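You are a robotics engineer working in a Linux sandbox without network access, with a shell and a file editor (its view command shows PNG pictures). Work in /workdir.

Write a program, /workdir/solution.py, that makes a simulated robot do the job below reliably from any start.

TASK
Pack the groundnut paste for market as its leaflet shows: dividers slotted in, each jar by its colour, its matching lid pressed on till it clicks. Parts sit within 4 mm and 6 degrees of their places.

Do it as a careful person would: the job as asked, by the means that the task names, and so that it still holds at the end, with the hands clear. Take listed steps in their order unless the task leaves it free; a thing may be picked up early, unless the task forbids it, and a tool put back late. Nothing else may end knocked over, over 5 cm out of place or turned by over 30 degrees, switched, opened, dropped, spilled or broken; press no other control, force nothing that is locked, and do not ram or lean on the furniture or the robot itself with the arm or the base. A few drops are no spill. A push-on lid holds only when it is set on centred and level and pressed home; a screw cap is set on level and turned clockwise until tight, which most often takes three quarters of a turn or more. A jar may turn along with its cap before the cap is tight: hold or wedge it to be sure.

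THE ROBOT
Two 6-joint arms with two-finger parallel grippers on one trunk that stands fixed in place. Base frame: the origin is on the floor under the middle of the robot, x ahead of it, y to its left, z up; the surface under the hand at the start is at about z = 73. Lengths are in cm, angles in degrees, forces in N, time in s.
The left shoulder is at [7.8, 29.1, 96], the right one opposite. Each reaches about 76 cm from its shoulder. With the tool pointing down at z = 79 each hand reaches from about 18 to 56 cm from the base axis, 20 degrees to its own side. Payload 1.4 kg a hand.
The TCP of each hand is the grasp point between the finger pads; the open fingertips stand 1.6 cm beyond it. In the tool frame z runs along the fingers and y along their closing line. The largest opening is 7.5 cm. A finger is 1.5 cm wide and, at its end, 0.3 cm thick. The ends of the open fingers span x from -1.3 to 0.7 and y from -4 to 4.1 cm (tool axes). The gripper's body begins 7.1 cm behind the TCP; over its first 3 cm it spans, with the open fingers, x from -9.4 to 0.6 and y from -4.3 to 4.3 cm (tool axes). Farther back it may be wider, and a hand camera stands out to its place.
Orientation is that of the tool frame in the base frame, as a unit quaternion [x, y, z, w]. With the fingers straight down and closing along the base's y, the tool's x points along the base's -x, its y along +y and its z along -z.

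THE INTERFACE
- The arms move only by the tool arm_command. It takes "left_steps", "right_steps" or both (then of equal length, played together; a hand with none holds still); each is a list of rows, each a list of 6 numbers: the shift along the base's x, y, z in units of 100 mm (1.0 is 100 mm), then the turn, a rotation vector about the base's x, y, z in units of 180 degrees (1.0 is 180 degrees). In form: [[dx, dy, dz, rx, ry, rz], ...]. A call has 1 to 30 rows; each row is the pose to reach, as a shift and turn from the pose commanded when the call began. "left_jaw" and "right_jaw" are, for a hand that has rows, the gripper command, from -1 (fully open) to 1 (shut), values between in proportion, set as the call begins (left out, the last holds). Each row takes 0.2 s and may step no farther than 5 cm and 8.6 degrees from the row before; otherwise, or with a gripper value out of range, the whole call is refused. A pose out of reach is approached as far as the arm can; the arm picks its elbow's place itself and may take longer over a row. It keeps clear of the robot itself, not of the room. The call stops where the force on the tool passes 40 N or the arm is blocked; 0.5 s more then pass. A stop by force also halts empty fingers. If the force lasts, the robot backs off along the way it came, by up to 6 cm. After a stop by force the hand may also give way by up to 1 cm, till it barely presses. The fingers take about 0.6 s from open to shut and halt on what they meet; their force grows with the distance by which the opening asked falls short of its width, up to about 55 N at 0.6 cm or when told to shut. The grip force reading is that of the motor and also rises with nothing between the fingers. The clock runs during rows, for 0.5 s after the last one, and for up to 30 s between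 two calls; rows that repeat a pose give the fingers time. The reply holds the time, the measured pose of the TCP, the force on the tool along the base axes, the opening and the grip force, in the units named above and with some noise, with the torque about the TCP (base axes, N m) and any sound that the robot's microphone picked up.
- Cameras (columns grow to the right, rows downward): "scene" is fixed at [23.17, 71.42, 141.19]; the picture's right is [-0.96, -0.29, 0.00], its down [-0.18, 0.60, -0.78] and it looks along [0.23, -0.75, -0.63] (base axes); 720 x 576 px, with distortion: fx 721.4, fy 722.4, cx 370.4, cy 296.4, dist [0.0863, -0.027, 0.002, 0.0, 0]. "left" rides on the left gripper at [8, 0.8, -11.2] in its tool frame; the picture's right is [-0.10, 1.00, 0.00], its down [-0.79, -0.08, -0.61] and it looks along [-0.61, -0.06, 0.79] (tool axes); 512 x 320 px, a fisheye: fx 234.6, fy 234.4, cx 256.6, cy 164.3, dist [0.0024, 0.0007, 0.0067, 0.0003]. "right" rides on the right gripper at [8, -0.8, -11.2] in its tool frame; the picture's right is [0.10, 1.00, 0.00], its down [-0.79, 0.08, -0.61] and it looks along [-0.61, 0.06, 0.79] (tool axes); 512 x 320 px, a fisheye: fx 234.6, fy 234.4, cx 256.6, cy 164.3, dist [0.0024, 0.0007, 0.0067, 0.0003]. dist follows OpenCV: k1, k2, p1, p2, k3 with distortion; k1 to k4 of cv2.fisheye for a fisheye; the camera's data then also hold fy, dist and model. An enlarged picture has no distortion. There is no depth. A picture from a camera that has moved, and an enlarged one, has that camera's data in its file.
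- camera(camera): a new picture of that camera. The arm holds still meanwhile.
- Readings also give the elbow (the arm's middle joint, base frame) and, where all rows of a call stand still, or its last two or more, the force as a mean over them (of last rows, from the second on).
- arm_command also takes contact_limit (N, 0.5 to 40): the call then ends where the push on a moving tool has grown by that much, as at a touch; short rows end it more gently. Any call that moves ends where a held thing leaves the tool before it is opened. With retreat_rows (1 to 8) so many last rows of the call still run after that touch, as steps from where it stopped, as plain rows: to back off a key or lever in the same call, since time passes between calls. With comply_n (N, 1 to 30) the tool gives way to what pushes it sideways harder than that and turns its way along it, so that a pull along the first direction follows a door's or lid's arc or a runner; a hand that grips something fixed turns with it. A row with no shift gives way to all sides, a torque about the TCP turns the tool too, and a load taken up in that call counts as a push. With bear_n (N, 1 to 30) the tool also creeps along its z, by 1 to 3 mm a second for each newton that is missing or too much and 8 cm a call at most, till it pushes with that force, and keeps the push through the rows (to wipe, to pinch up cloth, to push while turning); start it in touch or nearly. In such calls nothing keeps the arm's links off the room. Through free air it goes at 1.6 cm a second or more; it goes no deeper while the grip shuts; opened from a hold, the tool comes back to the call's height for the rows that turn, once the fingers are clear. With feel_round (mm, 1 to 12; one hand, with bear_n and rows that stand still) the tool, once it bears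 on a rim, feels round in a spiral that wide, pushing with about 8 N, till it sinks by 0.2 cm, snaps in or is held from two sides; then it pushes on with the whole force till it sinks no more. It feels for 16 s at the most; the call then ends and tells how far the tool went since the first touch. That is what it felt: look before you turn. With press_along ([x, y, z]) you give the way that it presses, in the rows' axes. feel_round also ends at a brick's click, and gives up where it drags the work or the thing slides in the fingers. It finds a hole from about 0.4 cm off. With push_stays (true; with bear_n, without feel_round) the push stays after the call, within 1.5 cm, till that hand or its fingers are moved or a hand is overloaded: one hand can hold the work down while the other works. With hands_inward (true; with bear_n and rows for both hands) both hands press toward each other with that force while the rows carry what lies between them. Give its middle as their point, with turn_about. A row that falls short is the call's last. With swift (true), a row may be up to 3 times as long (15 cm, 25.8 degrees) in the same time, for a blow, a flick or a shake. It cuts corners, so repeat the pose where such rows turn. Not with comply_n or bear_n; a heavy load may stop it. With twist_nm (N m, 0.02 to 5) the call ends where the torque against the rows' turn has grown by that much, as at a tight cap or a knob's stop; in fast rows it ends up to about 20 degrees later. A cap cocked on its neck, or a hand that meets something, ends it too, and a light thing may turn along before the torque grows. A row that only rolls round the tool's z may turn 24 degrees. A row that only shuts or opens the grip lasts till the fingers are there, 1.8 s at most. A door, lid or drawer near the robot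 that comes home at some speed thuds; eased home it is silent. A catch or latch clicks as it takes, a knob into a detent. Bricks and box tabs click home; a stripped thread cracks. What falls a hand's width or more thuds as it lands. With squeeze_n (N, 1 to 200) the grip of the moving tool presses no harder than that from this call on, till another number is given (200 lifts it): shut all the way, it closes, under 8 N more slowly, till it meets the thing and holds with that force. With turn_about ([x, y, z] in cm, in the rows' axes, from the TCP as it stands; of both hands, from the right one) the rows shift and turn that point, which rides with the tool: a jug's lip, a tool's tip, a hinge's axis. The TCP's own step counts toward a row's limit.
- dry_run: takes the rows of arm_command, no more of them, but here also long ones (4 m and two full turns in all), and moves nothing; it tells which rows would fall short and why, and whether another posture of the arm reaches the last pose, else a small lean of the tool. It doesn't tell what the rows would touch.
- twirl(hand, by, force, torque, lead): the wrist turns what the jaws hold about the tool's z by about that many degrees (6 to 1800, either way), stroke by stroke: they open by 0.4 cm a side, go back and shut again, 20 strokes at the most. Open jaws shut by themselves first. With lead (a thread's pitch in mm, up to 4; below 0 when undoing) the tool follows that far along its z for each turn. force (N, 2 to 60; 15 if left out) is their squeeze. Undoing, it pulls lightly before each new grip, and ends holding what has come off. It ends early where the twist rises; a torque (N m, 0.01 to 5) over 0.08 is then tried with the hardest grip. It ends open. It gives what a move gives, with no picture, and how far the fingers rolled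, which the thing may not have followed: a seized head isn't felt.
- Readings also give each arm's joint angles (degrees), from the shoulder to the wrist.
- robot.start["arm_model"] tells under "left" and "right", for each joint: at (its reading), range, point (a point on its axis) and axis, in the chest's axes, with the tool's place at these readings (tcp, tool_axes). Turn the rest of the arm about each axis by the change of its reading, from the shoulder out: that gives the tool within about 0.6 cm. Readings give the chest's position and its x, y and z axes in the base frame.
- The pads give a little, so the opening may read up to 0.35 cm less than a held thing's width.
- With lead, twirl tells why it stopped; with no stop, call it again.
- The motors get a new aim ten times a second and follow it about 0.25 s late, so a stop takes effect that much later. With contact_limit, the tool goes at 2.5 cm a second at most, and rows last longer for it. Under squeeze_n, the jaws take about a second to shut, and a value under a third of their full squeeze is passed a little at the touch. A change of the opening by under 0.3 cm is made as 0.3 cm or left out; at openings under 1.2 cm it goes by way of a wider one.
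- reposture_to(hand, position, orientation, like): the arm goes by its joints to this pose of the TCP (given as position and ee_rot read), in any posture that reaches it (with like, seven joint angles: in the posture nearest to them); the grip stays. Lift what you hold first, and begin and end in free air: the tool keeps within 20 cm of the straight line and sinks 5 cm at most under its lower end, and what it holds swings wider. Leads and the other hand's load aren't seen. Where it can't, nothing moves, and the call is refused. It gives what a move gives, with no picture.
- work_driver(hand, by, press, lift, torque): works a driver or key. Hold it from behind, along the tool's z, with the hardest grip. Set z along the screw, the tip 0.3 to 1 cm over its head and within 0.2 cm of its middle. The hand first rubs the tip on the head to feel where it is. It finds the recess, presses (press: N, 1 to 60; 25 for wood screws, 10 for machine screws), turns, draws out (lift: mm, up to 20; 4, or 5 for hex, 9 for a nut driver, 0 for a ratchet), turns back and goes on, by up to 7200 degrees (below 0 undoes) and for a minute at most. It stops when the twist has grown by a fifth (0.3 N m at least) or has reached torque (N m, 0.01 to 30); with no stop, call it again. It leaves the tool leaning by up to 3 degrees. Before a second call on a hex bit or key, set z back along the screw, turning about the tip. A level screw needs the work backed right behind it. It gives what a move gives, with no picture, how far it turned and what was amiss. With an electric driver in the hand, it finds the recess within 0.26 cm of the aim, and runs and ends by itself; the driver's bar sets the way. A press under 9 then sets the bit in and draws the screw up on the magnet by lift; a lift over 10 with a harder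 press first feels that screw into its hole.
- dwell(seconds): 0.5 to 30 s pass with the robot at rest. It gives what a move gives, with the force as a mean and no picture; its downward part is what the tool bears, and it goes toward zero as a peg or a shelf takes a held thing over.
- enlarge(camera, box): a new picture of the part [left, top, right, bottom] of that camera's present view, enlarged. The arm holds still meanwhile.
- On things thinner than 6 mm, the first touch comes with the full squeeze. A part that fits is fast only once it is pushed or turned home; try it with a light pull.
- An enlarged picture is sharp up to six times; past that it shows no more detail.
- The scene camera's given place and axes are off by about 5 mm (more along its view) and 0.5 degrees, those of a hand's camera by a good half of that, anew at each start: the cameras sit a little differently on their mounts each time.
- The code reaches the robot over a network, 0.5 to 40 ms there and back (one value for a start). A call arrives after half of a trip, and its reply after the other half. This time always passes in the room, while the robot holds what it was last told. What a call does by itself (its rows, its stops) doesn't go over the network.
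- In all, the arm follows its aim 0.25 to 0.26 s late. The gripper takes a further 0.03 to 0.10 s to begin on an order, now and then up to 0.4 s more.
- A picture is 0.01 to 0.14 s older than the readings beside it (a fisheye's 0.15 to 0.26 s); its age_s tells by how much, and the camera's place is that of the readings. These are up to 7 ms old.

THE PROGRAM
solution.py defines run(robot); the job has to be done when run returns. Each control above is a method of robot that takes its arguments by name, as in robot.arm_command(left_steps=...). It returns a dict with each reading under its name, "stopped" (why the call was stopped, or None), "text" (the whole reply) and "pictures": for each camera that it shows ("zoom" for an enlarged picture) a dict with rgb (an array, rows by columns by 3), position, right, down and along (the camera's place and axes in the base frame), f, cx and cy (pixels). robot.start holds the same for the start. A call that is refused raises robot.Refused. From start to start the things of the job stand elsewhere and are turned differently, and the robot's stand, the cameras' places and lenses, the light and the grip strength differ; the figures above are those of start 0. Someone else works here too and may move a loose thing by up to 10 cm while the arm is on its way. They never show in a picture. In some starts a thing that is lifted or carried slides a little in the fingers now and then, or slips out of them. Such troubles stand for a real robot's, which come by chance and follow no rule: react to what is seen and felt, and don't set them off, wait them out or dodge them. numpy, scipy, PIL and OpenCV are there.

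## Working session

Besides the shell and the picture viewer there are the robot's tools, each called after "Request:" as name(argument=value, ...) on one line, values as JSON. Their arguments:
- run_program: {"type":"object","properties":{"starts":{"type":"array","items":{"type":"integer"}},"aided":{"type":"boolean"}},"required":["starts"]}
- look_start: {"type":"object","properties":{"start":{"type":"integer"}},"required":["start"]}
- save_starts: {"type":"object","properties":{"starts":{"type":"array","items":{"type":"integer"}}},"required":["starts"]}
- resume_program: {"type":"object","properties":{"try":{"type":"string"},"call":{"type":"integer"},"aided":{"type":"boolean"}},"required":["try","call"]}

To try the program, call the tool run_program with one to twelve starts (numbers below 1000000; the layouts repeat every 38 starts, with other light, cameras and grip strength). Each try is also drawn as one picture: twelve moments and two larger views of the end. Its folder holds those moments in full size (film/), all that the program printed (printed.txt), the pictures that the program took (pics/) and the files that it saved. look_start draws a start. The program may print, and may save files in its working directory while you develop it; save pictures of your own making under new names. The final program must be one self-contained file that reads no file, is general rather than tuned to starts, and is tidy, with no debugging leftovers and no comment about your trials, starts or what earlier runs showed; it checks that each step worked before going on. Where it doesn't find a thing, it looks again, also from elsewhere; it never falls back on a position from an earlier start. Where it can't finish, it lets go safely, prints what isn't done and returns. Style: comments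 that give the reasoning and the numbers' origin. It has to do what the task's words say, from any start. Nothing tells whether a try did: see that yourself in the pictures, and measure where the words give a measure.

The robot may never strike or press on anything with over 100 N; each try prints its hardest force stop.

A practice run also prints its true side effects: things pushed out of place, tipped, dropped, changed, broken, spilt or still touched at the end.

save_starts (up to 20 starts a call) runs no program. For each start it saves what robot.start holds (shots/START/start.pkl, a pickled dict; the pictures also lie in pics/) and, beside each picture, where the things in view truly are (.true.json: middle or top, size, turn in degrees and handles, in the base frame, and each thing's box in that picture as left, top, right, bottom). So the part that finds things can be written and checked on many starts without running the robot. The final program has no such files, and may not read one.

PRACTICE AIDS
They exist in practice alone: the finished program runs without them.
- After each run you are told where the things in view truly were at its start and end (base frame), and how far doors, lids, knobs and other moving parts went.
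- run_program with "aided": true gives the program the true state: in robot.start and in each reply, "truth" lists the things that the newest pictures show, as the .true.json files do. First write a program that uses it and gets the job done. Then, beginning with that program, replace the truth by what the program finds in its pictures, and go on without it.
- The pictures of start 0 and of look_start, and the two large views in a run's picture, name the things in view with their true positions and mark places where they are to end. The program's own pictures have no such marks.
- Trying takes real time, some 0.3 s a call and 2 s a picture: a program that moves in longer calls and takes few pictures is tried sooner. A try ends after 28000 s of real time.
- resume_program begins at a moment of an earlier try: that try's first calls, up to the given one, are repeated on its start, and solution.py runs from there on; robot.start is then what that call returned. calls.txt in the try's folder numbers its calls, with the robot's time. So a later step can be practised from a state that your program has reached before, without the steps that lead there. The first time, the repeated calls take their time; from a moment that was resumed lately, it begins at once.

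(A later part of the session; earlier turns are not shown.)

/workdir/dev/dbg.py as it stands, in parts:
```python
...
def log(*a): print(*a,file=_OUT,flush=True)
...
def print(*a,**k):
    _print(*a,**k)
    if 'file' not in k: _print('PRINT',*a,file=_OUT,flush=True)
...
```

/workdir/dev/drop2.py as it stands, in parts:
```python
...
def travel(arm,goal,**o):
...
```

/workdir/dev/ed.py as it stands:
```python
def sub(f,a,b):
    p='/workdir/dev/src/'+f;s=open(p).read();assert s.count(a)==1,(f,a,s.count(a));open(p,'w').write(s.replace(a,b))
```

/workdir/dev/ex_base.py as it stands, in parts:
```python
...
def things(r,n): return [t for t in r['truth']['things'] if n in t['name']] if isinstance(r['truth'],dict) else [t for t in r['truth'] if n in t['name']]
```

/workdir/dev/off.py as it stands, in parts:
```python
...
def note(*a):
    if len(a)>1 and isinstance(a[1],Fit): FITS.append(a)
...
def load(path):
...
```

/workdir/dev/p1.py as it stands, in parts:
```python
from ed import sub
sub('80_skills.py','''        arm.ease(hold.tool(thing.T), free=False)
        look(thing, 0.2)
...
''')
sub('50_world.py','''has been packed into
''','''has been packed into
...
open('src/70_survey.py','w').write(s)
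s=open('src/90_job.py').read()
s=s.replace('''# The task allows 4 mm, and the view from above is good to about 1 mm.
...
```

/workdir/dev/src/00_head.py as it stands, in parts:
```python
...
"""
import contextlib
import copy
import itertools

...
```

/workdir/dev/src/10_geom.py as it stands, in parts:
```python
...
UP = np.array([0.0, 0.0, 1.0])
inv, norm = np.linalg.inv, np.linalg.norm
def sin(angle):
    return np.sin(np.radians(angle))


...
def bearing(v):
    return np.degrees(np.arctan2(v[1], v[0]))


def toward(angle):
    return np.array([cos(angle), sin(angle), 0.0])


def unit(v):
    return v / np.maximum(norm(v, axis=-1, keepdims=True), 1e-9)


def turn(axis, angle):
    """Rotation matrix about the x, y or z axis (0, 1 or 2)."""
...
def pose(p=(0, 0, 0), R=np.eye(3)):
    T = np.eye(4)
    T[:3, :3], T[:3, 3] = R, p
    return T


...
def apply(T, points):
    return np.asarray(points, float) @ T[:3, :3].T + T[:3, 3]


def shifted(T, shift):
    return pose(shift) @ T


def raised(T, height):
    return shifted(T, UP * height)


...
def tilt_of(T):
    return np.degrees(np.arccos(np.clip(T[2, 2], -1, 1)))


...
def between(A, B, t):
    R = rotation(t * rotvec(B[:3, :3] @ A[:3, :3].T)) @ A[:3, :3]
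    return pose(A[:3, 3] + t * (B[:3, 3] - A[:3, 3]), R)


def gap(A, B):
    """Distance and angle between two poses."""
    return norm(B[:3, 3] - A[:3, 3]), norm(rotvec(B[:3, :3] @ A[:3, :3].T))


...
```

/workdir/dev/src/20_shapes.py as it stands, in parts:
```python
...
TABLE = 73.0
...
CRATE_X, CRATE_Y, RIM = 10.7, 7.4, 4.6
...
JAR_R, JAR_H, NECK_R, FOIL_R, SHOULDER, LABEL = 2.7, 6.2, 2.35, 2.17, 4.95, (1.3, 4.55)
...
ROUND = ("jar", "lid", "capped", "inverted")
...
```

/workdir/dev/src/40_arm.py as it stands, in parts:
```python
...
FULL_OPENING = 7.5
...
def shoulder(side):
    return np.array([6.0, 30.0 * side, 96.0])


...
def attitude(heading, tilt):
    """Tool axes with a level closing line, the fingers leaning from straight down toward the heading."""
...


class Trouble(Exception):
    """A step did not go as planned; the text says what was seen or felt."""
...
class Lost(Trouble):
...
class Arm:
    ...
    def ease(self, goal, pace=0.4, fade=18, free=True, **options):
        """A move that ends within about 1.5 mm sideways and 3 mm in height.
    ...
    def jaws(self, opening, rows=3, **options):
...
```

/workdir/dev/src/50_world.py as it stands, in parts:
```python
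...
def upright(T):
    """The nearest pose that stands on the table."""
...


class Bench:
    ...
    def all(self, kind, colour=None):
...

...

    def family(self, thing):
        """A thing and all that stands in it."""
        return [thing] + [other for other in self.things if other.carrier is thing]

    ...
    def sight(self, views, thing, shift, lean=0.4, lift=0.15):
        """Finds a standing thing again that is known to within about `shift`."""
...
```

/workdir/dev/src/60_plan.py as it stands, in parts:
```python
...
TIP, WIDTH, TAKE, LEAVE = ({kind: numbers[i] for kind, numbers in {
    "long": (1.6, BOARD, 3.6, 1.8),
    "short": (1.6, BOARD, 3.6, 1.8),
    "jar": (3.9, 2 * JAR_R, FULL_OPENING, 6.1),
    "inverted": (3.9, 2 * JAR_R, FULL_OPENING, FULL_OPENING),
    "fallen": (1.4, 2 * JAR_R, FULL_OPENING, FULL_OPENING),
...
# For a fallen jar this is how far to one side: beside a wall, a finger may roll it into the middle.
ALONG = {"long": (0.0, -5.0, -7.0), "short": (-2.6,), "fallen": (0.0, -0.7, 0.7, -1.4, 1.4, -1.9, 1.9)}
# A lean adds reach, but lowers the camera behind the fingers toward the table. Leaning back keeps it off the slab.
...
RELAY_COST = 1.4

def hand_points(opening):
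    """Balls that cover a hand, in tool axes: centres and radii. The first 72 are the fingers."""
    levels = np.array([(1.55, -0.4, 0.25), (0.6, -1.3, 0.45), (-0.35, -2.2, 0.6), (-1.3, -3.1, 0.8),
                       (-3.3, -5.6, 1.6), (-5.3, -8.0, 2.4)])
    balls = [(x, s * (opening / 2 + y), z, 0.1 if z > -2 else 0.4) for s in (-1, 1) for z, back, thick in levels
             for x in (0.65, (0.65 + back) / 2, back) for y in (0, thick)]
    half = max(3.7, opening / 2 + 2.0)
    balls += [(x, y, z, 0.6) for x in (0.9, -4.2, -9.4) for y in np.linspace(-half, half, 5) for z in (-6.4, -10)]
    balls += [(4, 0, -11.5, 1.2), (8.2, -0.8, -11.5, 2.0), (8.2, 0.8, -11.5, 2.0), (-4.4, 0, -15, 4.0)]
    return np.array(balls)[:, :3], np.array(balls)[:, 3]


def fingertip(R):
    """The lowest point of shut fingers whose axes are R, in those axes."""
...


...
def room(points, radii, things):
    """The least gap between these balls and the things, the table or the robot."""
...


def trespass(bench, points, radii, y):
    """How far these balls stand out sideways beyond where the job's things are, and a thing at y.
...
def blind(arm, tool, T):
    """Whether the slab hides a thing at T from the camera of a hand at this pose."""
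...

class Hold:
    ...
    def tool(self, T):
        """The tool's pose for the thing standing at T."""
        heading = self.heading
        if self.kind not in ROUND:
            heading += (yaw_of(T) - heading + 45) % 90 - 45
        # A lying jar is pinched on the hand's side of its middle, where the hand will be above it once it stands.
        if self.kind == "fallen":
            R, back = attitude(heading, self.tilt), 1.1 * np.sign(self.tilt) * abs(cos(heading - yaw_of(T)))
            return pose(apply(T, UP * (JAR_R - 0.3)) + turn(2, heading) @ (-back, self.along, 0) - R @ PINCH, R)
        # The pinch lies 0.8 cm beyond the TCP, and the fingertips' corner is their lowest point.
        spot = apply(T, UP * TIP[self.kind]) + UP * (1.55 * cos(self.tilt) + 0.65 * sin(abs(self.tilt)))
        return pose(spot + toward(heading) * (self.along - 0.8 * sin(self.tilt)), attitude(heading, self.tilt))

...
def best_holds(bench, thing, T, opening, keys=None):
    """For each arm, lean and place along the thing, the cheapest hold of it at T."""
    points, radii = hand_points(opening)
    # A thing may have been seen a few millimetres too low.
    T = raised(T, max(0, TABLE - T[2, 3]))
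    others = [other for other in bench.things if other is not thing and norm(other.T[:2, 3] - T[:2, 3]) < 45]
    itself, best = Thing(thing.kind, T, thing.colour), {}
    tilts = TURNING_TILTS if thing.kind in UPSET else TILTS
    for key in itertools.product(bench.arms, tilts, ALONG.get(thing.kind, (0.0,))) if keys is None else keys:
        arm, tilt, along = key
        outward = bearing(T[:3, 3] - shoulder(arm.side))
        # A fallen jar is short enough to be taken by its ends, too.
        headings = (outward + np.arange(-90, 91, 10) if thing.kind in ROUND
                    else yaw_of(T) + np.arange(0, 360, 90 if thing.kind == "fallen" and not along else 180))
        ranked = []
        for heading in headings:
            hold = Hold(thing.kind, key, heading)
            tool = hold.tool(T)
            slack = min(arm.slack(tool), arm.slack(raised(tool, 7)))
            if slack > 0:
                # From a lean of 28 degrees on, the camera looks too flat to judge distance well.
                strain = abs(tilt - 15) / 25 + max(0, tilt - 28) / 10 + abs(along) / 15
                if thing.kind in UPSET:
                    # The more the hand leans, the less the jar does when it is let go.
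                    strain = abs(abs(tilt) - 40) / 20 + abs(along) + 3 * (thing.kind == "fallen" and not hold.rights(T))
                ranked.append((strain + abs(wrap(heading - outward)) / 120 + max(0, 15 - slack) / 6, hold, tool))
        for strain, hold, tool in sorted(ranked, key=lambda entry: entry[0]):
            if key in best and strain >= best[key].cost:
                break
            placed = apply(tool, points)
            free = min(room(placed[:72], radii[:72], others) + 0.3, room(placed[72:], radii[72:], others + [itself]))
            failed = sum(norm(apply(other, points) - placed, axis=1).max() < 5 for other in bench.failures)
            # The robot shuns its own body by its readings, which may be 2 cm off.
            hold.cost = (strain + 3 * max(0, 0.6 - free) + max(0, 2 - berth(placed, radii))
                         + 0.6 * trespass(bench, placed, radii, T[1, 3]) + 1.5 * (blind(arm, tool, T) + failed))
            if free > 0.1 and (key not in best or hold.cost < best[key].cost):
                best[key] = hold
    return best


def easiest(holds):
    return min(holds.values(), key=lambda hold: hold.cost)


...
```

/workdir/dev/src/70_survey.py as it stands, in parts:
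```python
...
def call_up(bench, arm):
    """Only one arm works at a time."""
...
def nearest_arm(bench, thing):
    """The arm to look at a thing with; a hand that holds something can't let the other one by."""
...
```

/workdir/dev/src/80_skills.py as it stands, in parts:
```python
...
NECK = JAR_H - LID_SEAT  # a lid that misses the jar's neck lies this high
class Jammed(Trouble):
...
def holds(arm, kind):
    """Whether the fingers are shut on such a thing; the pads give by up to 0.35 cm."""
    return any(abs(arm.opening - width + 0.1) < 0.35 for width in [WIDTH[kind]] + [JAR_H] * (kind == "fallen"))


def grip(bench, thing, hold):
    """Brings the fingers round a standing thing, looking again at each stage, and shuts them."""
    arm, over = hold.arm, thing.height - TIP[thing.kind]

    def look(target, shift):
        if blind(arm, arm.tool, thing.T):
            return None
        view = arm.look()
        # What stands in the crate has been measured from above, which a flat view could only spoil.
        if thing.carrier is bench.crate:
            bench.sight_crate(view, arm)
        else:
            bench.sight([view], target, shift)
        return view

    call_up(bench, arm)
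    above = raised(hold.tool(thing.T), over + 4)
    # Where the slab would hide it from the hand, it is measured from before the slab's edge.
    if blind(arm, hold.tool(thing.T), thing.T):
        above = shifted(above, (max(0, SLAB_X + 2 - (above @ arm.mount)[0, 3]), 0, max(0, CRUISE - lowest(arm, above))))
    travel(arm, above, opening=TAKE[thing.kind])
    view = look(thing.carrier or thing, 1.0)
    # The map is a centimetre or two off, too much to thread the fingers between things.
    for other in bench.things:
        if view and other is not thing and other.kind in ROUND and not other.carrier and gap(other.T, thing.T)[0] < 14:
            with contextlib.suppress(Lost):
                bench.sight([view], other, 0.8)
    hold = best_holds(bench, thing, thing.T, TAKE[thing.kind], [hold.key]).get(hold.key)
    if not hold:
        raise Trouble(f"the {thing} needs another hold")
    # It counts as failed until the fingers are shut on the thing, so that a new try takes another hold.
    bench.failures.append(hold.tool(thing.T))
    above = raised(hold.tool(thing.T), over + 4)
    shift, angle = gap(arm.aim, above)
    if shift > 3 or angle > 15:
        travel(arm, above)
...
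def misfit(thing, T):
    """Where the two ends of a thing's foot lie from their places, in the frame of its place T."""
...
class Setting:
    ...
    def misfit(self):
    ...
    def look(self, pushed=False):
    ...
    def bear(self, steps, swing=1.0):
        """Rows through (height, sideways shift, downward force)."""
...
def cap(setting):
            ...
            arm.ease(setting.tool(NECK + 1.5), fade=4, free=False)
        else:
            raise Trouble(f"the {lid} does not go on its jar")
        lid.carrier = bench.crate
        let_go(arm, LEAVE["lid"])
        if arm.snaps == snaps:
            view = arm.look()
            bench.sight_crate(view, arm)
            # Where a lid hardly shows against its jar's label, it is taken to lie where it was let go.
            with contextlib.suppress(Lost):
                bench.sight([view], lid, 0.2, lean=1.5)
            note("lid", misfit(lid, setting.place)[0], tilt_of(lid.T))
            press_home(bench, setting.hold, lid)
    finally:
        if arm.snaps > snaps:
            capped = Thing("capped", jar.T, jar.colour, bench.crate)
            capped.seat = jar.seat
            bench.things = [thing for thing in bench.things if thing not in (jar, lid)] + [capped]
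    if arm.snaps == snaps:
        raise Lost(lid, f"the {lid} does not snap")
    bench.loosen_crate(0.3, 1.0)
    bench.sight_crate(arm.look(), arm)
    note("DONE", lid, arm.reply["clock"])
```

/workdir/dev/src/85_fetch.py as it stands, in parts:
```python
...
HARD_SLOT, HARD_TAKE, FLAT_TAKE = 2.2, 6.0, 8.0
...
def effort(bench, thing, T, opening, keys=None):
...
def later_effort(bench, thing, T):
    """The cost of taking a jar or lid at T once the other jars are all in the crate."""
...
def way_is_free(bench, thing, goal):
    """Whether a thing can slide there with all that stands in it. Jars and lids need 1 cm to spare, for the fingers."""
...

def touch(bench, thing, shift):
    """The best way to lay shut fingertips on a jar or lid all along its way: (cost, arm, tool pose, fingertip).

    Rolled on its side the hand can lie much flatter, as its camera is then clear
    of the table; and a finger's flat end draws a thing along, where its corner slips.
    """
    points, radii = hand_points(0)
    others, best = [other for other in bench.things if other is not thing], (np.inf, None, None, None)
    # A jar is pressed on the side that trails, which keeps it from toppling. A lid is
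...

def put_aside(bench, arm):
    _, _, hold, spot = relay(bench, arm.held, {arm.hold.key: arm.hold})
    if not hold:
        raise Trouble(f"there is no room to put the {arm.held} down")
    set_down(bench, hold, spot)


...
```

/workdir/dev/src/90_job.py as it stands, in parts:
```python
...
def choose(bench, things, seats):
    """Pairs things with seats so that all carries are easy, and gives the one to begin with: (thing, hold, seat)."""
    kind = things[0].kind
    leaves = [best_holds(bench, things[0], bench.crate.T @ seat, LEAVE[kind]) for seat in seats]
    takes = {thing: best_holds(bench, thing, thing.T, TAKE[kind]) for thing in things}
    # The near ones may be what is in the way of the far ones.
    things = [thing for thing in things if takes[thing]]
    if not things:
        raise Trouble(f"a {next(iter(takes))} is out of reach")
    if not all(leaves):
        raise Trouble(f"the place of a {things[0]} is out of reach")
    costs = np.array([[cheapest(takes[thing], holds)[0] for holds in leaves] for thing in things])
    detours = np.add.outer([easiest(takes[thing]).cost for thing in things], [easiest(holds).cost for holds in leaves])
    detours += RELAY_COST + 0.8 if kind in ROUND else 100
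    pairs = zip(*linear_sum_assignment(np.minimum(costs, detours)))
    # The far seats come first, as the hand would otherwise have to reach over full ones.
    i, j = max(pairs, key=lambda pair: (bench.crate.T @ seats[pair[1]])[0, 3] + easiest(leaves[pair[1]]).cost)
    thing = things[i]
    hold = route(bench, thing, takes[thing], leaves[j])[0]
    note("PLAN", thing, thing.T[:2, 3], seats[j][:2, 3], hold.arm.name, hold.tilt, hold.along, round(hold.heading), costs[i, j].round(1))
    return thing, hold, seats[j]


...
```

View /workdir/dev/v/a.png

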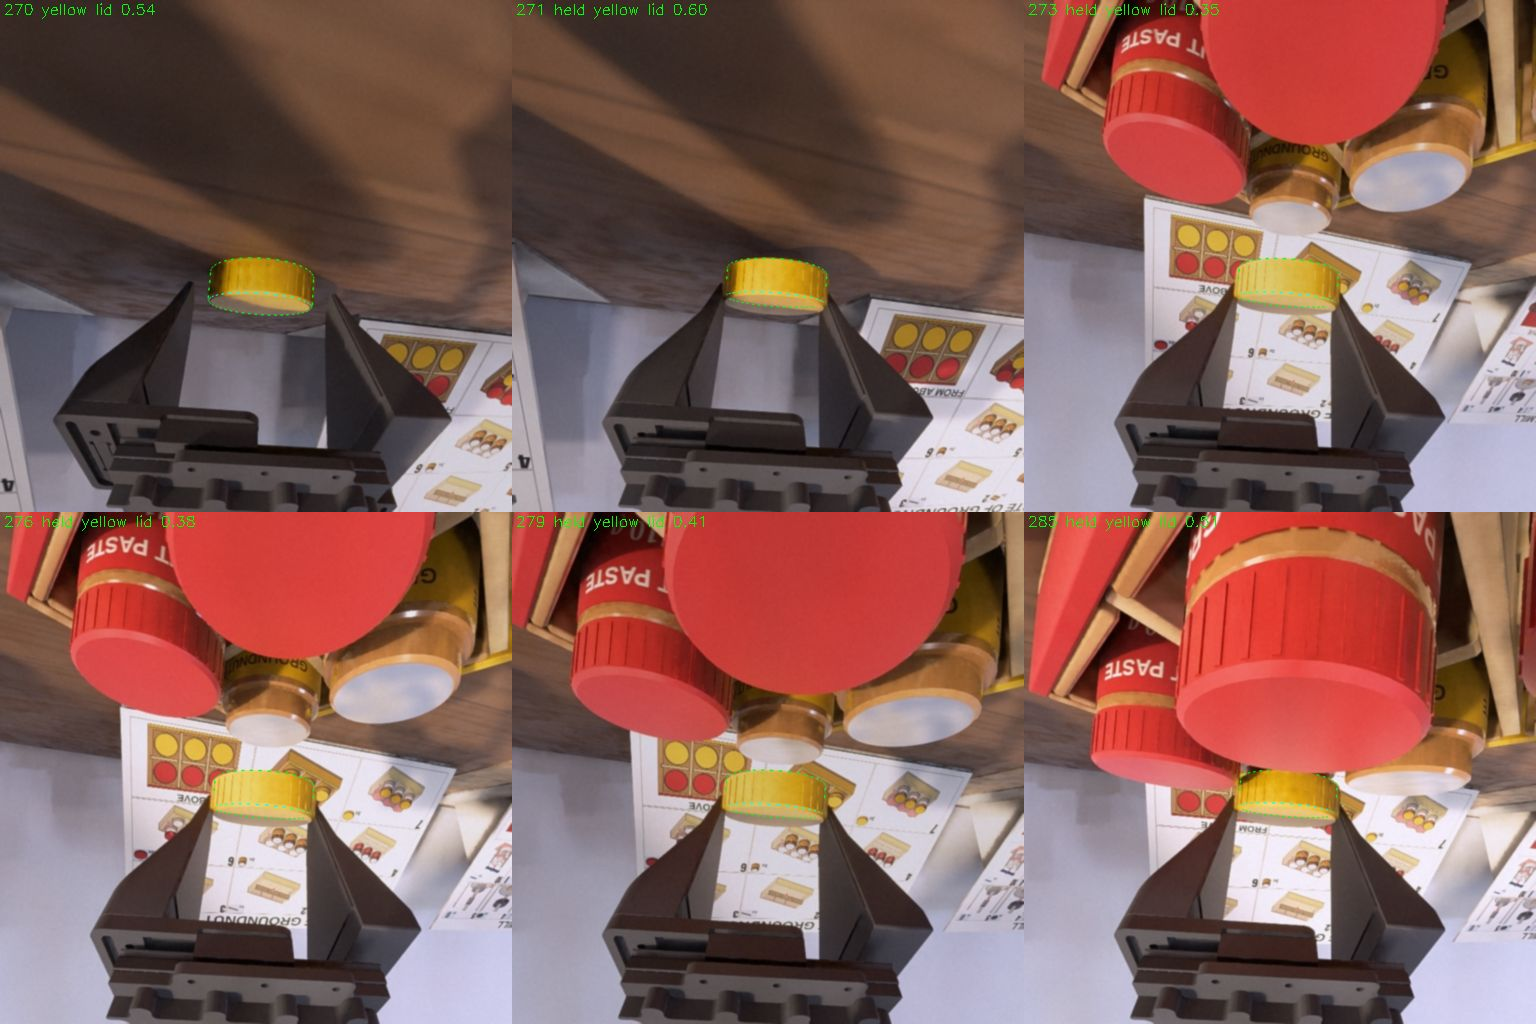

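```bash
cd /workdir/dev; cat src/30_vision.py | sed -n '95,258p'
```

```text
                tangents.append(t[front1 | front2] @ T[:3, :3].T)
                outward.append(apply(T, corner[front1 | front2]))
        X, t, corner = np.vstack(points), np.vstack(tangents), np.vstack(outward)
        scene = list(bodies) + list(others) + view.hand
        keep = np.flatnonzero(view.inside(view.project(X), 4))
        keep = keep[cast(scene, eye, unit(corner[keep] - eye))[0] > norm(corner[keep] - eye, axis=1) - 0.2]
        # Coinciding edges of touching solids count once.
        keep = keep[np.unique(np.round(np.c_[X[keep] / 0.12, abs(t[keep]) * 2]), axis=0, return_index=True)[1]]
        X, t = X[keep], t[keep]
        depth = norm(X - eye, axis=1)
        across = np.cross(unit(X - eye), t)
        slant = norm(across, axis=1)
        aside = unit(across) * np.maximum(0.09, 1.5 * depth / view.f[0])[:, None]
        (far_a, stuff_a, normal_a, body_a), (far_b, stuff_b, normal_b, body_b) = (
            cast(scene, eye, unit(X + s * aside - eye)) for s in (-1, 1))
        own = ((body_a >= 0) & (body_a < len(bodies))) | ((body_b >= 0) & (body_b < len(bodies)))
        with np.errstate(invalid="ignore"):
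            differs = (stuff_a != stuff_b) | ((normal_a * normal_b).sum(1) < 0.6) | (abs(far_a - far_b) > 1.5)
        keep = (own & differs & (np.minimum(far_a, far_b) > depth - 2.0) & (slant > 0.2)
                & (stuff_a != STUFF_ID["hidden"]) & (stuff_b != STUFF_ID["hidden"]))
        self.view, self.points, self.tangents, self.aside = view, X[keep], t[keep], aside[keep]
        self.step = CHROMA[stuff_b[keep]] - CHROMA[stuff_a[keep]]
        self.coloured = norm(self.step, axis=1) > 0.4
        # Bare wood is brighter than the table and the fingers; elsewhere the sign is unknown.
        light = [np.isin(s[keep], (STUFF_ID["pale"], STUFF_ID["wood"])) for s in (stuff_a, stuff_b)]
        pale_top = [(s[keep] == STUFF_ID["pale"]) & (n[keep, 2] > 0.8) for s, n in ((stuff_a, normal_a), (stuff_b, normal_b))]
        dark = [s[keep] == STUFF_ID["dark"] for s in (stuff_a, stuff_b)]
        self.sign = np.sign(pale_top[1] * 1.0 - pale_top[0] + (light[1] & dark[0]) - (light[0] & dark[1]))

    def linearise(self, motion, pivot):
        """Pixels, edge normals, edge lengths and the pixels' change with a further twist."""
        X = apply(motion, self.points)
        pixels = self.view.project(X)
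        along = self.view.project(X + self.tangents @ motion[:3, :3].T * 0.05) - pixels
        normals = unit(along[:, ::-1] * [-1, 1])
        normals *= np.sign(((self.view.project(X + self.aside) - pixels) * normals).sum(1))[:, None]
        change = np.stack([(self.view.project(apply(twist(e * 0.01, pivot), X)) - pixels) / 0.01 for e in np.eye(6)], -1)
        return pixels, normals, norm(along, axis=1) * EDGE_STEP / 0.05, change

    def match(self, jump):
        """How well a jump of features (..., edges, 3) suits each edge, from 0 to 1."""
        size = np.maximum((self.step ** 2).sum(1), 1e-6)
        by_colour = np.clip((jump[..., 1:] * self.step).sum(-1) / size / 0.5, 0, 1)
        contrast = np.where(self.sign == 0, norm(jump, axis=-1), jump[..., 0] * self.sign)
        return np.where(self.coloured, by_colour, np.clip(contrast / 0.3, 0, 1) * np.where(self.sign == 0, 0.4, 0.7))

    def peaks(self, pixels, normals, lengths, reach):
        """The four best steps of colour across each edge within reach: offsets (px) and weights."""
        offsets = np.arange(-reach - 3, reach + 4)
        along = normals[:, ::-1] * [-1, 1] * np.minimum(lengths, 14)[:, None]
        grid = (pixels[:, None, None] + offsets[:, None, None] * normals[:, None, None]
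                + np.linspace(-0.4, 0.4, 5)[:, None] * along[:, None, None])
        profile = sample(self.view.rgb, grid).mean(2)
        slope = norm(profile[:, 2:] - profile[:, :-2], axis=-1)[:, 1:-1]
        before, here, after = slope[:, :-2], slope[:, 1:-1], slope[:, 2:]
        tone = features(profile)
        weight = self.match((tone[:, 5:-1] - tone[:, 1:-5]).transpose(1, 0, 2)).T
        weight = weight * ((here >= before) & (here > after)) * self.view.inside(grid[:, 3:-3, 2], 2)
        exact = offsets[3:-3] + np.clip(0.5 * (after - before) / np.maximum(2 * here - before - after, 1e-6), -0.5, 0.5)
        best = np.argsort(-weight, 1)[:, :4]
        return np.take_along_axis(exact, best, 1), np.take_along_axis(weight, best, 1)


class Fit:
    """Finds the common motion of some bodies that lays their edges on those in the views.

    The motion is a twist about the pivot. `spread` (6 x k) holds its independent
    standard deviations as columns, so a fit can be tied to a plane or an axis.
    `others` are bodies that stay put and only hide things or lie behind them.
    """

    def __init__(self, views, bodies, others, pivot, spread, seed=0):
        self.views, self.bodies, self.others, self.pivot, self.spread = views, bodies, others, pivot, spread
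        self.z = np.zeros(spread.shape[1])      # the motion, in units of the spread's columns
        self.cov = np.eye(len(self.z))
        self.score, self.count = 0.0, 0         # the share and the number of the edge pieces that were found
        self._search(np.random.default_rng(seed))
        for reach in (7, 4):
            self._refine(reach)

    @property
    def motion(self):
        return twist(self.spread @ self.z, self.pivot)

    def _outlines(self):
        moved = [(self.motion @ T, solids) for T, solids in self.bodies]
        return [o for o in (Outline(view, moved, self.others) for view in self.views) if len(o.points)]

    def _linearise(self, outline):
        pixels, normals, lengths, change = outline.linearise(np.eye(4), self.pivot + (self.spread @ self.z)[3:])
        return pixels, normals, lengths, change @ self.spread

    def _search(self, rng):
        """Cross-entropy search: draw motions, keep the best, and look at ever finer detail."""
        root = np.eye(len(self.z)) * 1.3
        tones = {id(view): features(view.rgb) for view in self.views}
        for stage in range(9):
            if stage % 3 == 0:
                start = self.z
                found = [(o, *self._linearise(o)) for o in self._outlines()]
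            if not found:
                return
            draws = self.z + rng.standard_normal((400, len(self.z))) @ root.T
            draws[0] = self.z
            total, edges = np.zeros(len(draws)), 0
            for outline, pixels, normals, _, change in found:
                scatter = np.median(norm(np.einsum("ni,nij->nj", normals, change) @ root, axis=1))
                width = float(np.clip(scatter * 0.35, 1.5, 7))
                tone = cv2.GaussianBlur(tones[id(outline.view)], (0, 0), width * 0.6)
                at = pixels + (change @ (draws - start).T).transpose(2, 0, 1)
                jump = sample(tone, at + width * normals) - sample(tone, at - width * normals)
                total += (outline.match(jump) * outline.view.inside(at)).sum(1)
                edges += len(pixels)
            total = total / edges - 0.002 * (draws ** 2).sum(1)
            best = draws[np.argsort(-total)[:30]]
            self.z = best[:12].mean(0)
            root = np.linalg.cholesky(0.8 * np.atleast_2d(np.cov(best.T)) + 0.2 * root @ root.T)

    def _refine(self, reach):
        """Least squares on the nearest suitable steps of colour, with a window that narrows."""
        rows, offsets, weights, ideal = [], [], [], []
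        for outline in self._outlines():
            pixels, normals, lengths, change = self._linearise(outline)
            offset, weight = outline.peaks(pixels, normals, lengths, reach)
            rows.append(np.einsum("ni,nij->nj", normals, change))
            offsets.append(offset)
            weights.append(weight)
            ideal.append(np.where(outline.coloured, 1.0, np.where(outline.sign == 0, 0.4, 0.7)))
        if not rows:
            self.score, self.count = 0.0, 0
            return
        J, offset, weight, ideal = np.vstack(rows), np.vstack(offsets), np.vstack(weights), np.concatenate(ideal)
        step = np.zeros(len(self.z))
        for window in np.geomspace(reach / 2, 0.9, 8):
            miss = offset - (J @ step)[:, None]
            share = weight * np.exp(-0.5 * (miss / window) ** 2)
            trust = share.max(1) * share.sum(1) / (share.sum(1) + 0.05) / max(window, 1.2) ** 2
            target = (share * offset).sum(1) / np.maximum(share.sum(1), 1e-9)
            info = J.T @ (J * trust[:, None]) + np.eye(len(self.z))
            step = np.linalg.solve(info, J.T @ (trust * target) - self.z)
        self.z, self.cov = self.z + step, inv(info)
        found = (weight * (abs(offset - (J @ step)[:, None]) < 1.6)).max(1)
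        self.score, self.count = found.sum() / (ideal.sum() + 2), int((found > 0.2).sum())


def spread(turns, shifts):
    """Independent deviations about and along the base's axes, as columns; zeros are left out."""
    columns = np.diag(np.r_[np.broadcast_to(turns, 3), np.broadcast_to(shifts, 3)].astype(float))
    return columns[:, columns.any(0)]


def best_fit(views, bodies, others, pivot, spreads, enough):
    """Fits within ever wider spreads until the score is enough. Gives the best fit and its spread's index.

    Too narrow a spread may lay the edges on neighbouring ones, which shows as a
    middling score or as a motion of many standard deviations.
    """
    ranked = []
    for index, columns in enumerate(spreads):
        fit = Fit(views, bodies, others, pivot, columns, index)
        ranked.append((fit.score - 0.004 * max(0, fit.z @ fit.z - 9) - 0.02 * index, fit, index))
        if ranked[-1][0] > enough:
            break
    return max(ranked, key=lambda entry: entry[0])[1:]
```

```bash
cd /workdir/runs; python3 - <<'E'
import glob,re,numpy as np
for f in sorted(glob.glob('0[3-5]*/log.txt')):
    L=open(f).read().split('\n')
    for i,l in enumerate(L):
        if l.startswith('PLAN drag'):
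            s=[x for x in L[i+1:i+5] if 'score' in x][:2]
            k=s[0].split()[2] if s else ''
            print(f[:12],k,re.sub(r'\s+',' ',l[10:].split('call')[0]),'|',re.sub(r'\s+',' ',s[1].split('score')[1]) if len(s)>1 else '')
E
grep -h -B1 "^  lid \[" 04[6-9]*/log.txt 051*/log.txt | grep score | awk '{s=$5; b=int(s*10); h[b]++} END{for(i=0;i<10;i++) printf "%d:%d ",i,h[i]; print ""}'
```

```text
030_start26/ lid [74.52 -4.57] [-5. -8.66 20. 3.96] right 56  | 
030_start26/ lid [75.7 -4.88] [-5. -8.66 20. 4.65] right 51  | 
030_start31/ lid [69.51 0.45] [ -6.5 -11.26 20. 2.38] right 51  |  0.94 n 66 z 4.7 [ 0.11 -0.05 0. 4.15 9.45 -0.13]
030_start31/ lid [67.85 -0.76] [ -6.5 -11.26 20. 1.74] right 46  |  0.18 n 16 z 4.3 [-0.03 0.02 0. 4.12 8.03 0.78]
030_start31/ lid [67.43 -0.46] [ -6.5 -11.26 20. 1.74] right 46  |  0.93 n 66 z 5.8 [ 0.02 -0.05 0. 6.61 10.8 -0.21]
030_start31/ lid [67.66 -1.07] [ -6.5 -11.26 20. 1.74] right 46  |  0.94 n 67 z 5.8 [ 0.03 -0.03 0. 6.79 10.91 -0.03]
030_start31/ lid [67.69 -1.05] [ -6.5 -11.26 20. 1.74] right 46  |  0.57 n 36 z 5.7 [ 0.11 -0.02 0. 3.93 8.73 2.17]
033_start13/ lid [69.73 -7.62] [-9.4 -3.42] right 40  |  0.86 n 57 z 1.0 [-0.05 -0.09 0. -0.85 0.34 -0.11]
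033_start24/ lid [ 76.25 -16.99] [-7. 0.] right 51  |  0.90 n 59 z 0.6 [-0.05 -0.03 0. -0.33 -0.48 -0.01]
033_start26/ lid [74.78 -4.45] [-5. -8.66] right 56  |  0.74 n 43 z 1.3 [-0. -0.09 0. -1.25 0.36 -0.07]
033_start31/ lid [69.55 0.45] [-9.96 -8.36] right 51  |  0.86 n 58 z 0.9 [ 0.04 -0.07 0. -0.76 0.27 -0.11]
037_start26/ jar [76.35 10.84] [-5. 8.66] left 56  |  0.60 n 139 z 1.5 [ 0.16 -0.16 0. -0.67 -1.19 -0.09]
037_start26/ lid [74.78 -4.45] [-5. -8.66] right 56  |  0.80 n 47 z 1.1 [-0.03 -0.08 0. -1.01 0.31 -0.08]
038_start33/ lid [ 75.72 -14.93] [-6.58 -2.39] right 51  |  0.87 n 57 z 0.5 [-0.05 0.02 0. -0.48 0.2 -0.02]
039_start18/ lid [67.72 0.09] [-1.22 -6.89] right 51  |  0.60 n 48 z 1.1 [-0.07 -0.06 0. -0.95 0.29 -0.09]
047_start18/ lid [68.83 -0.41] [-1.22 -6.89] right 51  |  0.60 n 49 z 1.4 [-0.02 -0.07 0. -1.28 0.45 -0.06]
047_start18/ lid [ 75.96 -21.65] [-13. 0.] right 56  |  0.80 n 36 z 6.6 [-0.03 0.09 0. 3.56 13.96 0.26]
047_start18/ lid [ 75.86 -22.08] [-13. 0.] right 56  |  0.81 n 64 z 1.0 [ 0.01 -0.1 0. -0.75 -0.49 -0.11]
048_start18/ lid [68.84 -0.7 ] [ 1.22 -6.89] right 51  |  0.79 n 54 z 1.0 [-0.05 -0.06 0. -0.89 0.32 0.01]
048_start18/ lid [ 76. -21.74] [-10. 0.] right 68  |  0.71 n 44 z 1.7 [-0. 0.02 0. -1.39 -0.96 -0.05]
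048_start22/ lid [ 21.26 -29.38] [0.69 3.94] left 56  |  0.74 n 42 z 1.3 [-0.06 0.05 0. -0.62 1.13 0.03]
048_start24/ lid [ 77.83 -17.59] [-7. 0.] right 56  |  0.83 n 45 z 1.3 [-0.02 0.03 0. -0.99 -0.85 -0.07]
048_start26/ jar [76.61 10.28] [-6.58 2.39] left 64  |  0.56 n 146 z 1.1 [ 0.06 -0.24 0. -0.83 0.24 -0.05]
048_start26/ lid [75.88 -4.62] [-5. -8.66] right 56  |  0.88 n 48 z 1.7 [-0.05 -0.18 0. -1.56 0.32 -0.1 ]
049_start107 lid [70.87 0.8 ] [ -6.5 -11.26] right 51  |  0.83 n 47 z 1.0 [ 0. -0.05 0. -0.91 0.36 -0.11]
049_start107 lid [72.41 -5.9 ] [-9.4 -3.42] right 51  |  0.78 n 53 z 1.2 [ 0.09 0.03 0. -1.07 0.47 -0.02]
049_start109 lid [ 77.18 -14.59] [-6.58 -2.39] right 56  |  0.80 n 51 z 0.9 [-0.02 0. 0. -0.85 -0.1 0.04]
049_start89/ jar [70.69 7.8 ] [-6.58 2.39] left 46  |  0.13 n 32 z 3.1 [-0.02 0.04 0. 1.6 -2.6 0.27]
050_start4/l lid [60.49 1.76] [ 1.22 -6.89] right 34  |  0.83 n 49 z 1.1 [ 0.01 -0.06 0. -1.01 0.51 0.01]
051_start127 jar [70.59 7.58] [-3.5 6.06] left 46  |  0.19 n 65 z 4.2 [-0.07 0.09 0. 7.79 -3.88 -0.76]
051_start132 lid [68.94 -0.69] [ 1.22 -6.89] right 51  |  0.88 n 58 z 1.3 [ 0. -0.02 0. -1.02 0.76 0. ]
051_start132 lid [ 75.07 -21.74] [-6.58 2.39] right 56  |  0.78 n 59 z 1.2 [ 0.06 -0.08 0. -0.84 -0.76 -0. ]
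051_start138 lid [ 76.8 -16.75] [-7. 0.] right 51  |  0.75 n 46 z 0.8 [-0.02 0.03 0. -0.31 -0.72 -0.06]
051_start140 jar [77.28 10.46] [-6.58 2.39] left 64  |  0.61 n 142 z 1.4 [-0.04 -0.27 0. -1.18 -0. -0.08]
051_start145 lid [70.49 0.27] [ -6.5 -11.26] right 46  |  0.84 n 63 z 6.4 [0.02 0.01 0. 3.8 5.12 0.13]
051_start147 lid [ 77.39 -14.48] [-3.76 -1.37] right 56  |  0.81 n 49 z 1.5 [-0.04 0.02 0. -1.4 -0.37 -0. ]
051_start147 lid [ 72.67 -16.81] [-7. 0.] right 60  |  0.80 n 61 z 1.4 [ 0.03 -0.04 0. -1.03 -0.89 -0.01]
0:0 1:0 2:1 3:0 4:8 5:23 6:43 7:75 8:49 9:4 
```

```bash
cd /workdir/dev; cat > t_cr.py <<'E'
import pickle,glob,sys,numpy as np
# when did the crate truly move?
for run in sorted(glob.glob('/workdir/runs/'+sys.argv[1])):
    last=None;o=[]
    for f in sorted(glob.glob(run+'/L*.pkl'),key=lambda f:int(f.split('/L')[-1][:-4])):
        d=pickle.load(open(f,'rb'))
        C=[t for t in d['truth'] if 'crate' in t['name']]
        if not C: continue
        c=np.r_[C[0]['centre'][:2],C[0]['yaw']/5]
        if last is not None and np.linalg.norm(c-last)>float(sys.argv[2]): o.append(f"{d['n']}:{d['who'][1]}/{d['who'][2]}{(c-last)[:2].round(1)}")
        last=c
    print(run[-9:],*o)
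E
python3 t_cr.py '051*' 1.0 | cut -c1-400
```

```text
_start116 423:arrive/stand_in[-4.  -8.4]
_start125
_start127
_start129 80:shift_crate/fetch_far_crate[-3.8  0.9]
_start132
_start138 94:shift_crate/fetch_far_crate[-2.9 -1.3]
_start139 87:shift_crate/fetch_far_crate[-4.   0.5]
_start140 86:shift_crate/fetch_far_crate[-3.8 -0.6] 420:arrive/stand_in[-1.8 -2.6] 449:shift_crate/<genexpr>[3.9 6.6]
_start145 78:shift_crate/fetch_far_crate[-4.   1.1]
_start147 81:shift_crate/fetch_far_crate[-3.7  2.1]
_start150
_start151
```

```bash
cd /workdir/runs; python3 - <<'E'
import glob,re,numpy as np
R=[]
for f in sorted(glob.glob('04[6-9]*/log.txt')+glob.glob('051*/log.txt')):
    L=open(f).read().split('\n')
    for i,l in enumerate(L):
        if l.startswith('  lid ['):
            v=[float(x) for x in re.findall(r'-?\d+\.?\d*(?:e-?\d+)?',l)]
            n=sum(x.startswith('  press') for x in L[i+1:i+9])
            R.append(v+[n])
R=np.array(R);print(len(R))
for name,c in (('xy',np.hypot(R[:,0],R[:,1])),('z',R[:,2]),('tilt',R[:,3]),('presses',R[:,4])): print(name,np.percentile(c,[0,5,50,90,98,100]).round(2))
H=[]
for f in sorted(glob.glob('04[6-9]*/log.txt')+glob.glob('051*/log.txt')):
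    for l in open(f):
        m=re.search(r'held (red|yellow) (lid|jar) score ([\d.]+)',l)
        if m: H.append((m[2]=='lid',float(m[3]),f[:12]))
for k in (0,1):
    s=np.array([h[1] for h in H if h[0]==k]);print(k,len(s),np.percentile(s,[0,.5,1,2,5,50]).round(2))
from collections import Counter
print(Counter(h[2] for h in H if h[0] and h[1]<.47).most_common(8))
E
```

```text
203
xy [0.01 0.07 0.32 0.55 0.65 0.96]
z [-0.05  0.06  0.18  0.29  0.44  0.92]
tilt [0.05 0.16 0.64 1.68 3.62 8.32]
presses [1. 1. 1. 2. 2. 4.]
0 1016 [0.5  0.52 0.53 0.54 0.56 0.65]
1 1358 [0.   0.37 0.41 0.49 0.56 0.76]
[('051_start138', 9), ('046_start21/', 1), ('046_start23/', 1), ('046_start27/', 1), ('046_start30/', 1), ('048_start22/', 1), ('048_start25/', 1), ('049_start107', 1)]
```

```bash
cd /workdir/dev; cat src/00_head.py; cat > t_ed.py <<'E'
from ed import sub
import re
s=open('src/85_fetch.py').read()
a=s.index('def touch(bench');b=s.index('def put_aside')
s=s[:a]+'''def crowding(bench, thing, tool):
    """The cost of how little room a shut hand has that presses on a thing."""
    points, radii = hand_points(0)
    placed = apply(tool, points)
    free = room(placed, radii, [other for other in bench.things if other is not thing])
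    if free < 0.4:
        return np.inf
    # Lying so flat, the hand is lower than most of the neighbours' things.
    return 2 * max(0, 1.2 - free) + 3 * trespass(bench, placed, radii + 1, tool[1, 3]) + 1.5 * bench.failed(tool, points)


def touches(bench, thing, spot):
    """The ways to lay shut fingertips on this spot: (cost, arm and roll, tool pose).

    Rolled on its side the hand can lie much flatter, as its camera is then clear
    of the table; and a finger's flat end draws a thing along, where its corner slips.
    """
    ways = []
    for arm, roll, tilt, swing in itertools.product(bench.arms, (-87, 87), range(36, 73, 4), range(-48, 49, 8)):
        R = attitude(bearing(spot - shoulder(arm.side)) + swing, tilt) @ turn(2, roll)
        tool = pose(spot - R @ fingertip(R), R)
        slack = arm.slack(tool)
        if slack > 0:
            ways.append((abs(tilt - 58) / 12 + abs(swing) / 60 + max(0, 10 - slack) / 6, (arm, roll), tool))
    ways = [(strain + crowding(bench, thing, tool), key, tool) for strain, key, tool in ways]
    return [way for way in ways if way[0] < np.inf]


def stroke(bench, thing, shift):
    """The best way to press on a jar or lid all along a shift: (cost, arm, first tool pose, last tool pose)."""
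    top, best = upright(thing.T)[:3, 3] + thing.height * UP, (np.inf, None, None, None)
    # A jar is pressed on the side that trails, which keeps it from toppling. A lid is
    # low enough to be pressed short of its middle, but from 1 cm on it would tip.
    outward = unit((top - shoulder(nearest_arm(bench, thing).side)) * [1, 1, 0])
    for short, way in [(1.5, unit(shift))] if thing.kind == "jar" else [(short, outward) for short in (0, 0.5, 1.0)]:
        starts = touches(bench, thing, top - short * way)
        ends = touches(bench, thing, top - short * way + shift) if starts else []
        pairs = [(short + (cost + other_cost) / 2 + gap(first, last)[1] / 30, key[0], first, last)
                 for cost, key, first in starts for other_cost, other_key, last in ends if key == other_key]
        for cost, arm, first, last in sorted(pairs, key=lambda pair: pair[0])[:20]:
            if cost < best[0]:
                cost += max(crowding(bench, thing, between(first, last, t)) for t in (0.2, 0.4, 0.6, 0.8))
                best = min(best, (cost, arm, first, last), key=lambda entry: entry[0])
        if best[0] < short + 2:
            break
    return best


def plan_drag(bench, thing):
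    """How to drag a jar or lid to where it can be taken: (arm, first tool pose, last tool pose), or None."""
    ranked, best = [], (np.inf, None)
    for length, angle in itertools.product((4, 7, 10, 13), range(80, 281, 20)):
        goal = shifted(thing.T, length * toward(angle))
        if way_is_free(bench, thing, goal):
            cost = min(later_effort(bench, thing, goal), effort(bench, thing, goal, FULL_OPENING) + RELAY_COST)
            ranked.append((cost + length / 10, length * toward(angle)))
    for cost, shift in sorted(ranked, key=lambda entry: entry[0]):
        if cost > min(FLAT_TAKE + RELAY_COST, best[0] - 1):
            break
        strain, *way = stroke(bench, thing, shift)
        best = min(best, (cost + strain, way), key=lambda entry: entry[0])
    return best[1]


def draw_along(bench, thing, arm, first, last):
    """Presses with 5 N and looks after each centimetre, as fingers that slid to a lid's edge would flip it."""
    tip = fingertip(first[:3, :3])
    # Without dither, which would let the fingers walk over it.
    arm.bear([(first, force) for force in np.linspace(0, 5, 6)], tip, swing=0)
    bench.sight([arm.look()], thing, 0.4, lean=2, lift=0.4)
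    lead = thing.T[:3, 3] - apply(arm.tool, tip)
    for part in np.linspace(0, 1, 3 * round(gap(first, last)[0]) + 1)[1:].reshape(-1, 3):
        before = apply(arm.tool, tip)
        arm.bear([(between(first, last, t), 5) for t in part], tip, swing=0)
        thing.T = shifted(thing.T, apply(arm.tool, tip) - before)
        bench.sight([arm.look()], thing, 0.4, lean=3, lift=0.2)
        slip = norm((thing.T[:3, 3] - apply(arm.tool, tip) - lead)[:2])
        note("slip", round(slip, 2), round(tilt_of(thing.T), 1), apply(arm.tool, tip))
        if slip > 0.7 or tilt_of(thing.T) > 9:
            raise Trouble(f"the {thing} does not follow the fingers")


def drag(bench, thing, arm, first, last):
    """Shut fingertips reach 5 cm farther than a grasp, and draw along what they press on."""
    note("PLAN", "drag", thing.T[:2, 3], (last - first)[:2, 3], arm.name, round(180 - tilt_of(first)), round(180 - tilt_of(last)))
    call_up(bench, arm)
    travel(arm, raised(first, 7), opening=FULL_OPENING)
    mapped = thing.T
    bench.sight([arm.look()], thing, 1.0)
    first, last = (shifted(tool, (thing.T - mapped)[:3, 3] * [1, 1, 0] - 0.3 * UP) for tool in (first, last))
    bench.failures.append(first)
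    arm.jaws(0, rows=7, squeeze_n=20)
    arm.ease(raised(first, 1.5), fade=12)
    arm.ease(first, pace=0.15, fade=4, free=False)
    try:
        draw_along(bench, thing, arm, first, last)
        bench.failures.pop()
    finally:
        thing.T = upright(thing.T)
        arm.ease(raised(arm.tool, 7), fade=4, free=False)
        arm.jaws(FULL_OPENING)
    bench.sight([arm.look()], thing, 1.0)
    note("DONE", thing.T[:2, 3])


'''+s[b:]
open('src/85_fetch.py','w').write(s)
sub('50_world.py','''    def family(self, thing):''','''    def failed(self, tool, points):
        """How often a try has gone wrong with these points of the hand within 5 cm of where they would be now."""
        return sum(norm(apply(other, points) - apply(tool, points), axis=1).max() < 5 for other in self.failures)

    def family(self, thing):''')
sub('60_plan.py','''            failed = sum(norm(apply(other, points) - placed, axis=1).max() < 5 for other in bench.failures)
''','')
sub('60_plan.py','''1.5 * (blind(arm, tool, T) + failed))''','''1.5 * (blind(arm, tool, T) + bench.failed(tool, points)))''')
sub('60_plan.py','''def hand_points(opening):''','''@functools.cache
def hand_points(opening):''')
sub('60_plan.py','''ALONG = {"long": (0.0, -5.0, -7.0), "short": (-2.6,), "fallen": (0.0, -0.7, 0.7, -1.4, 1.4, -1.9, 1.9)}''',
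'''# For a standing one it is how much higher: with the fingers on its neck, the camera may clear the crate.
ALONG = {"long": (0.0, -5.0, -7.0), "short": (-2.6,), "fallen": (0.0, -0.7, 0.7, -1.4, 1.4, -1.9, 1.9), "jar": (0.0, 1.2)}''')
sub('60_plan.py','''        return pose(spot + toward(heading) * (self.along - 0.8 * sin(self.tilt)), attitude(heading, self.tilt))''',
'''        spot += self.along * (UP if self.kind == "jar" else toward(heading))
        return pose(spot - toward(heading) * 0.8 * sin(self.tilt), attitude(heading, self.tilt))''')
sub('60_plan.py','''        arm, tilt, along = key
''','''        arm, tilt, along = key
        by_neck = thing.kind == "jar" and along > 0
        if by_neck and tilt < 41:
            continue
''')
sub('60_plan.py','''                # From a lean of 28 degrees on, the camera looks too flat to judge distance well.
                strain = abs(tilt - 15) / 25 + max(0, tilt - 28) / 10 + abs(along) / 15
''','''                # From a lean of 28 degrees on, the camera looks too flat to judge distance well; a lid's seat needs that most.
                flatness = max(0, tilt - 28) / (4 if T[2, 3] > TABLE + RIM else 10)
                strain = abs(tilt - 15) / 25 + flatness + abs(along) / 15 + by_neck
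''')
sub('60_plan.py','''def easiest(holds):''','''def opening_for(thing):
    """Among the jars in the crate there is no room to open fully."""
    return TAKE["capped" if thing.carrier and thing.kind in ROUND else thing.kind]


def easiest(holds):''')
sub('80_skills.py','''    return any(abs(arm.opening - width + 0.1) < 0.35 for width in [WIDTH[kind]] + [JAR_H] * (kind == "fallen"))''',
'''    other = {"jar": 2 * NECK_R, "fallen": JAR_H}.get(kind, np.inf)
    return any(abs(arm.opening - width + 0.1) < 0.35 for width in (WIDTH[kind], other))''')
sub('80_skills.py','''    arm, over = hold.arm, thing.height - TIP[thing.kind]
''','''    arm, over, opening = hold.arm, thing.height - TIP[thing.kind], opening_for(thing)
''')
sub('80_skills.py','travel(arm, above, opening=TAKE[thing.kind])','travel(arm, above, opening=opening)')
sub('80_skills.py','hold = best_holds(bench, thing, thing.T, TAKE[thing.kind], [hold.key])','hold = best_holds(bench, thing, thing.T, opening, [hold.key])')
sub('80_skills.py','''            # Where a lid hardly shows against its jar's label, it is taken to lie where it was let go.
            with contextlib.suppress(Lost):
                bench.sight([view], lid, 0.2, lean=1.5)
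            note("lid", misfit(lid, setting.place)[0], tilt_of(lid.T))
''','''            bench.sight([view], lid, 0.2, lean=1.5)
            note("lid", misfit(lid, setting.place)[0], tilt_of(lid.T))
            # A lid that is on the neck lies about 2 mm over its seat; one on the rim would be flipped off by the press.
            if misfit(lid, setting.place)[0, 2] > NECK - 0.25:
                raise Lost(lid, f"the {lid} lies askew on its jar")
''')
sub('90_job.py','takes = {thing: best_holds(bench, thing, thing.T, TAKE[kind]) for thing in things}','takes = {thing: best_holds(bench, thing, thing.T, opening_for(thing)) for thing in things}')
sub('00_head.py','import contextlib\n','import contextlib\nimport functools\n')
E
python3 t_ed.py; cat lib.py | head; cat > t_q.py <<'E'
from off import *
import time
lib.note=lambda *a:None
def show(p):
    if not p: return print(None)
    a,f,l=p;print(a.name,f[:3,3].round(1),(l-f)[:2,3].round(1),round(180-tilt_of(f)),round(180-tilt_of(l)),round(gap(f,l)[1]))
for f,k in (('051_start140/s276','lid'),('051_start140/s263','jar'),('051_start145/s208','lid'),('051_start127/s211','jar')):
    b=load(f'/workdir/runs/{f}.pkl')
    t=max(b.all(k),key=lambda t:t.T[0,3]+.01*-abs(t.T[1,3]));t0=time.time()
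    if '145' in f: t=min(b.all(k),key=lambda t:norm(t.T[:2,3]-(70,0)))
    print(f,t.T[:2,3],[(h.arm.name,h.tilt,h.along,round(h.heading),round(h.cost,1)) for h in sorted(best_holds(b,t,t.T,7.5).values(),key=lambda h:h.cost)[:4]])
    show(plan_drag(b,t));print(round(time.time()-t0))
E
ls ../runs/051_start127/s*.pkl | head -8; python3 t_q.py
```

```text
"""Pack a market crate of groundnut paste as its leaflet shows.

The order is the leaflet's: the long divider, the two short ones, the red jars
along the red wall, the yellow jars along the yellow wall, the red lids, the
yellow lids.

The slots leave 1 mm of play, while the hands truly lie up to 1 cm and 6 degrees
from their readings. So the scene camera only gives a rough map, and every grasp
and every setting down is steered by the hand's own camera, which sees the held
part and its place in one picture. Lengths are in cm and angles in degrees.
"""
import contextlib
import copy
import itertools

import cv2
import numpy as np
from scipy.optimize import linear_sum_assignment
from scipy.spatial import ConvexHull
from scipy.spatial.transform import Rotation

import glob,os,sys
from util import *
for _f in sorted(glob.glob('/workdir/dev/src/*.py')): exec(compile(open(_f).read(),_f,'exec'),globals())
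np.set_printoptions(precision=2,suppress=True,linewidth=170)
def overlay(view,bodies,others=(),k=1.0,im=None,col=None):
    if im is None:
        im=np.clip(view.rgb[:,:,::-1],0,255).astype('uint8').copy()
        if k!=1: im=cv2.resize(im,None,fx=k,fy=k,interpolation=cv2.INTER_CUBIC)
    o=Outline(view,bodies,others)
    if len(o.points):
../runs/051_start127/s106.pkl
../runs/051_start127/s152.pkl
../runs/051_start127/s207.pkl
../runs/051_start127/s213.pkl
../runs/051_start127/s292.pkl
../runs/051_start127/s362.pkl
../runs/051_start127/s45.pkl
051_start140/s276 [75.91 -4.13] []
right [74.9 -5.  75.6] [-4.8 -8.7] 60 52 8
4
051_start140/s263 [77.28 10.46] []
left [77.3 10.3 80.1] [-7.4  6.5] 64 52 13
8
051_start145/s208 [70.49  0.27] []
right [69.9 -0.9 75.7] [ -6.5 -11.3] 56 56 1
7Traceback (most recent call last):
  File "/workdir/dev/t_q.py", line 8, in <module>
    b=load(f'/workdir/runs/{f}.pkl')
  File "/workdir/dev/off.py", line 12, in load
    d=pickle.load(open(path,'rb'));b=Bench.__new__(Bench);b.state=d['state'];b.cov=d['cov'];b.zone=d['zone'];b.arms=[];b.failures=[];b.blanks=[];b.home=d['home'][0] if isinstance(d['home'],list) else d['home']
                  ~~~~^^^^^^^^^^^
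FileNotFoundError: [Errno 2] No such file or directory: '/workdir/runs/051_start127/s211.pkl'
```

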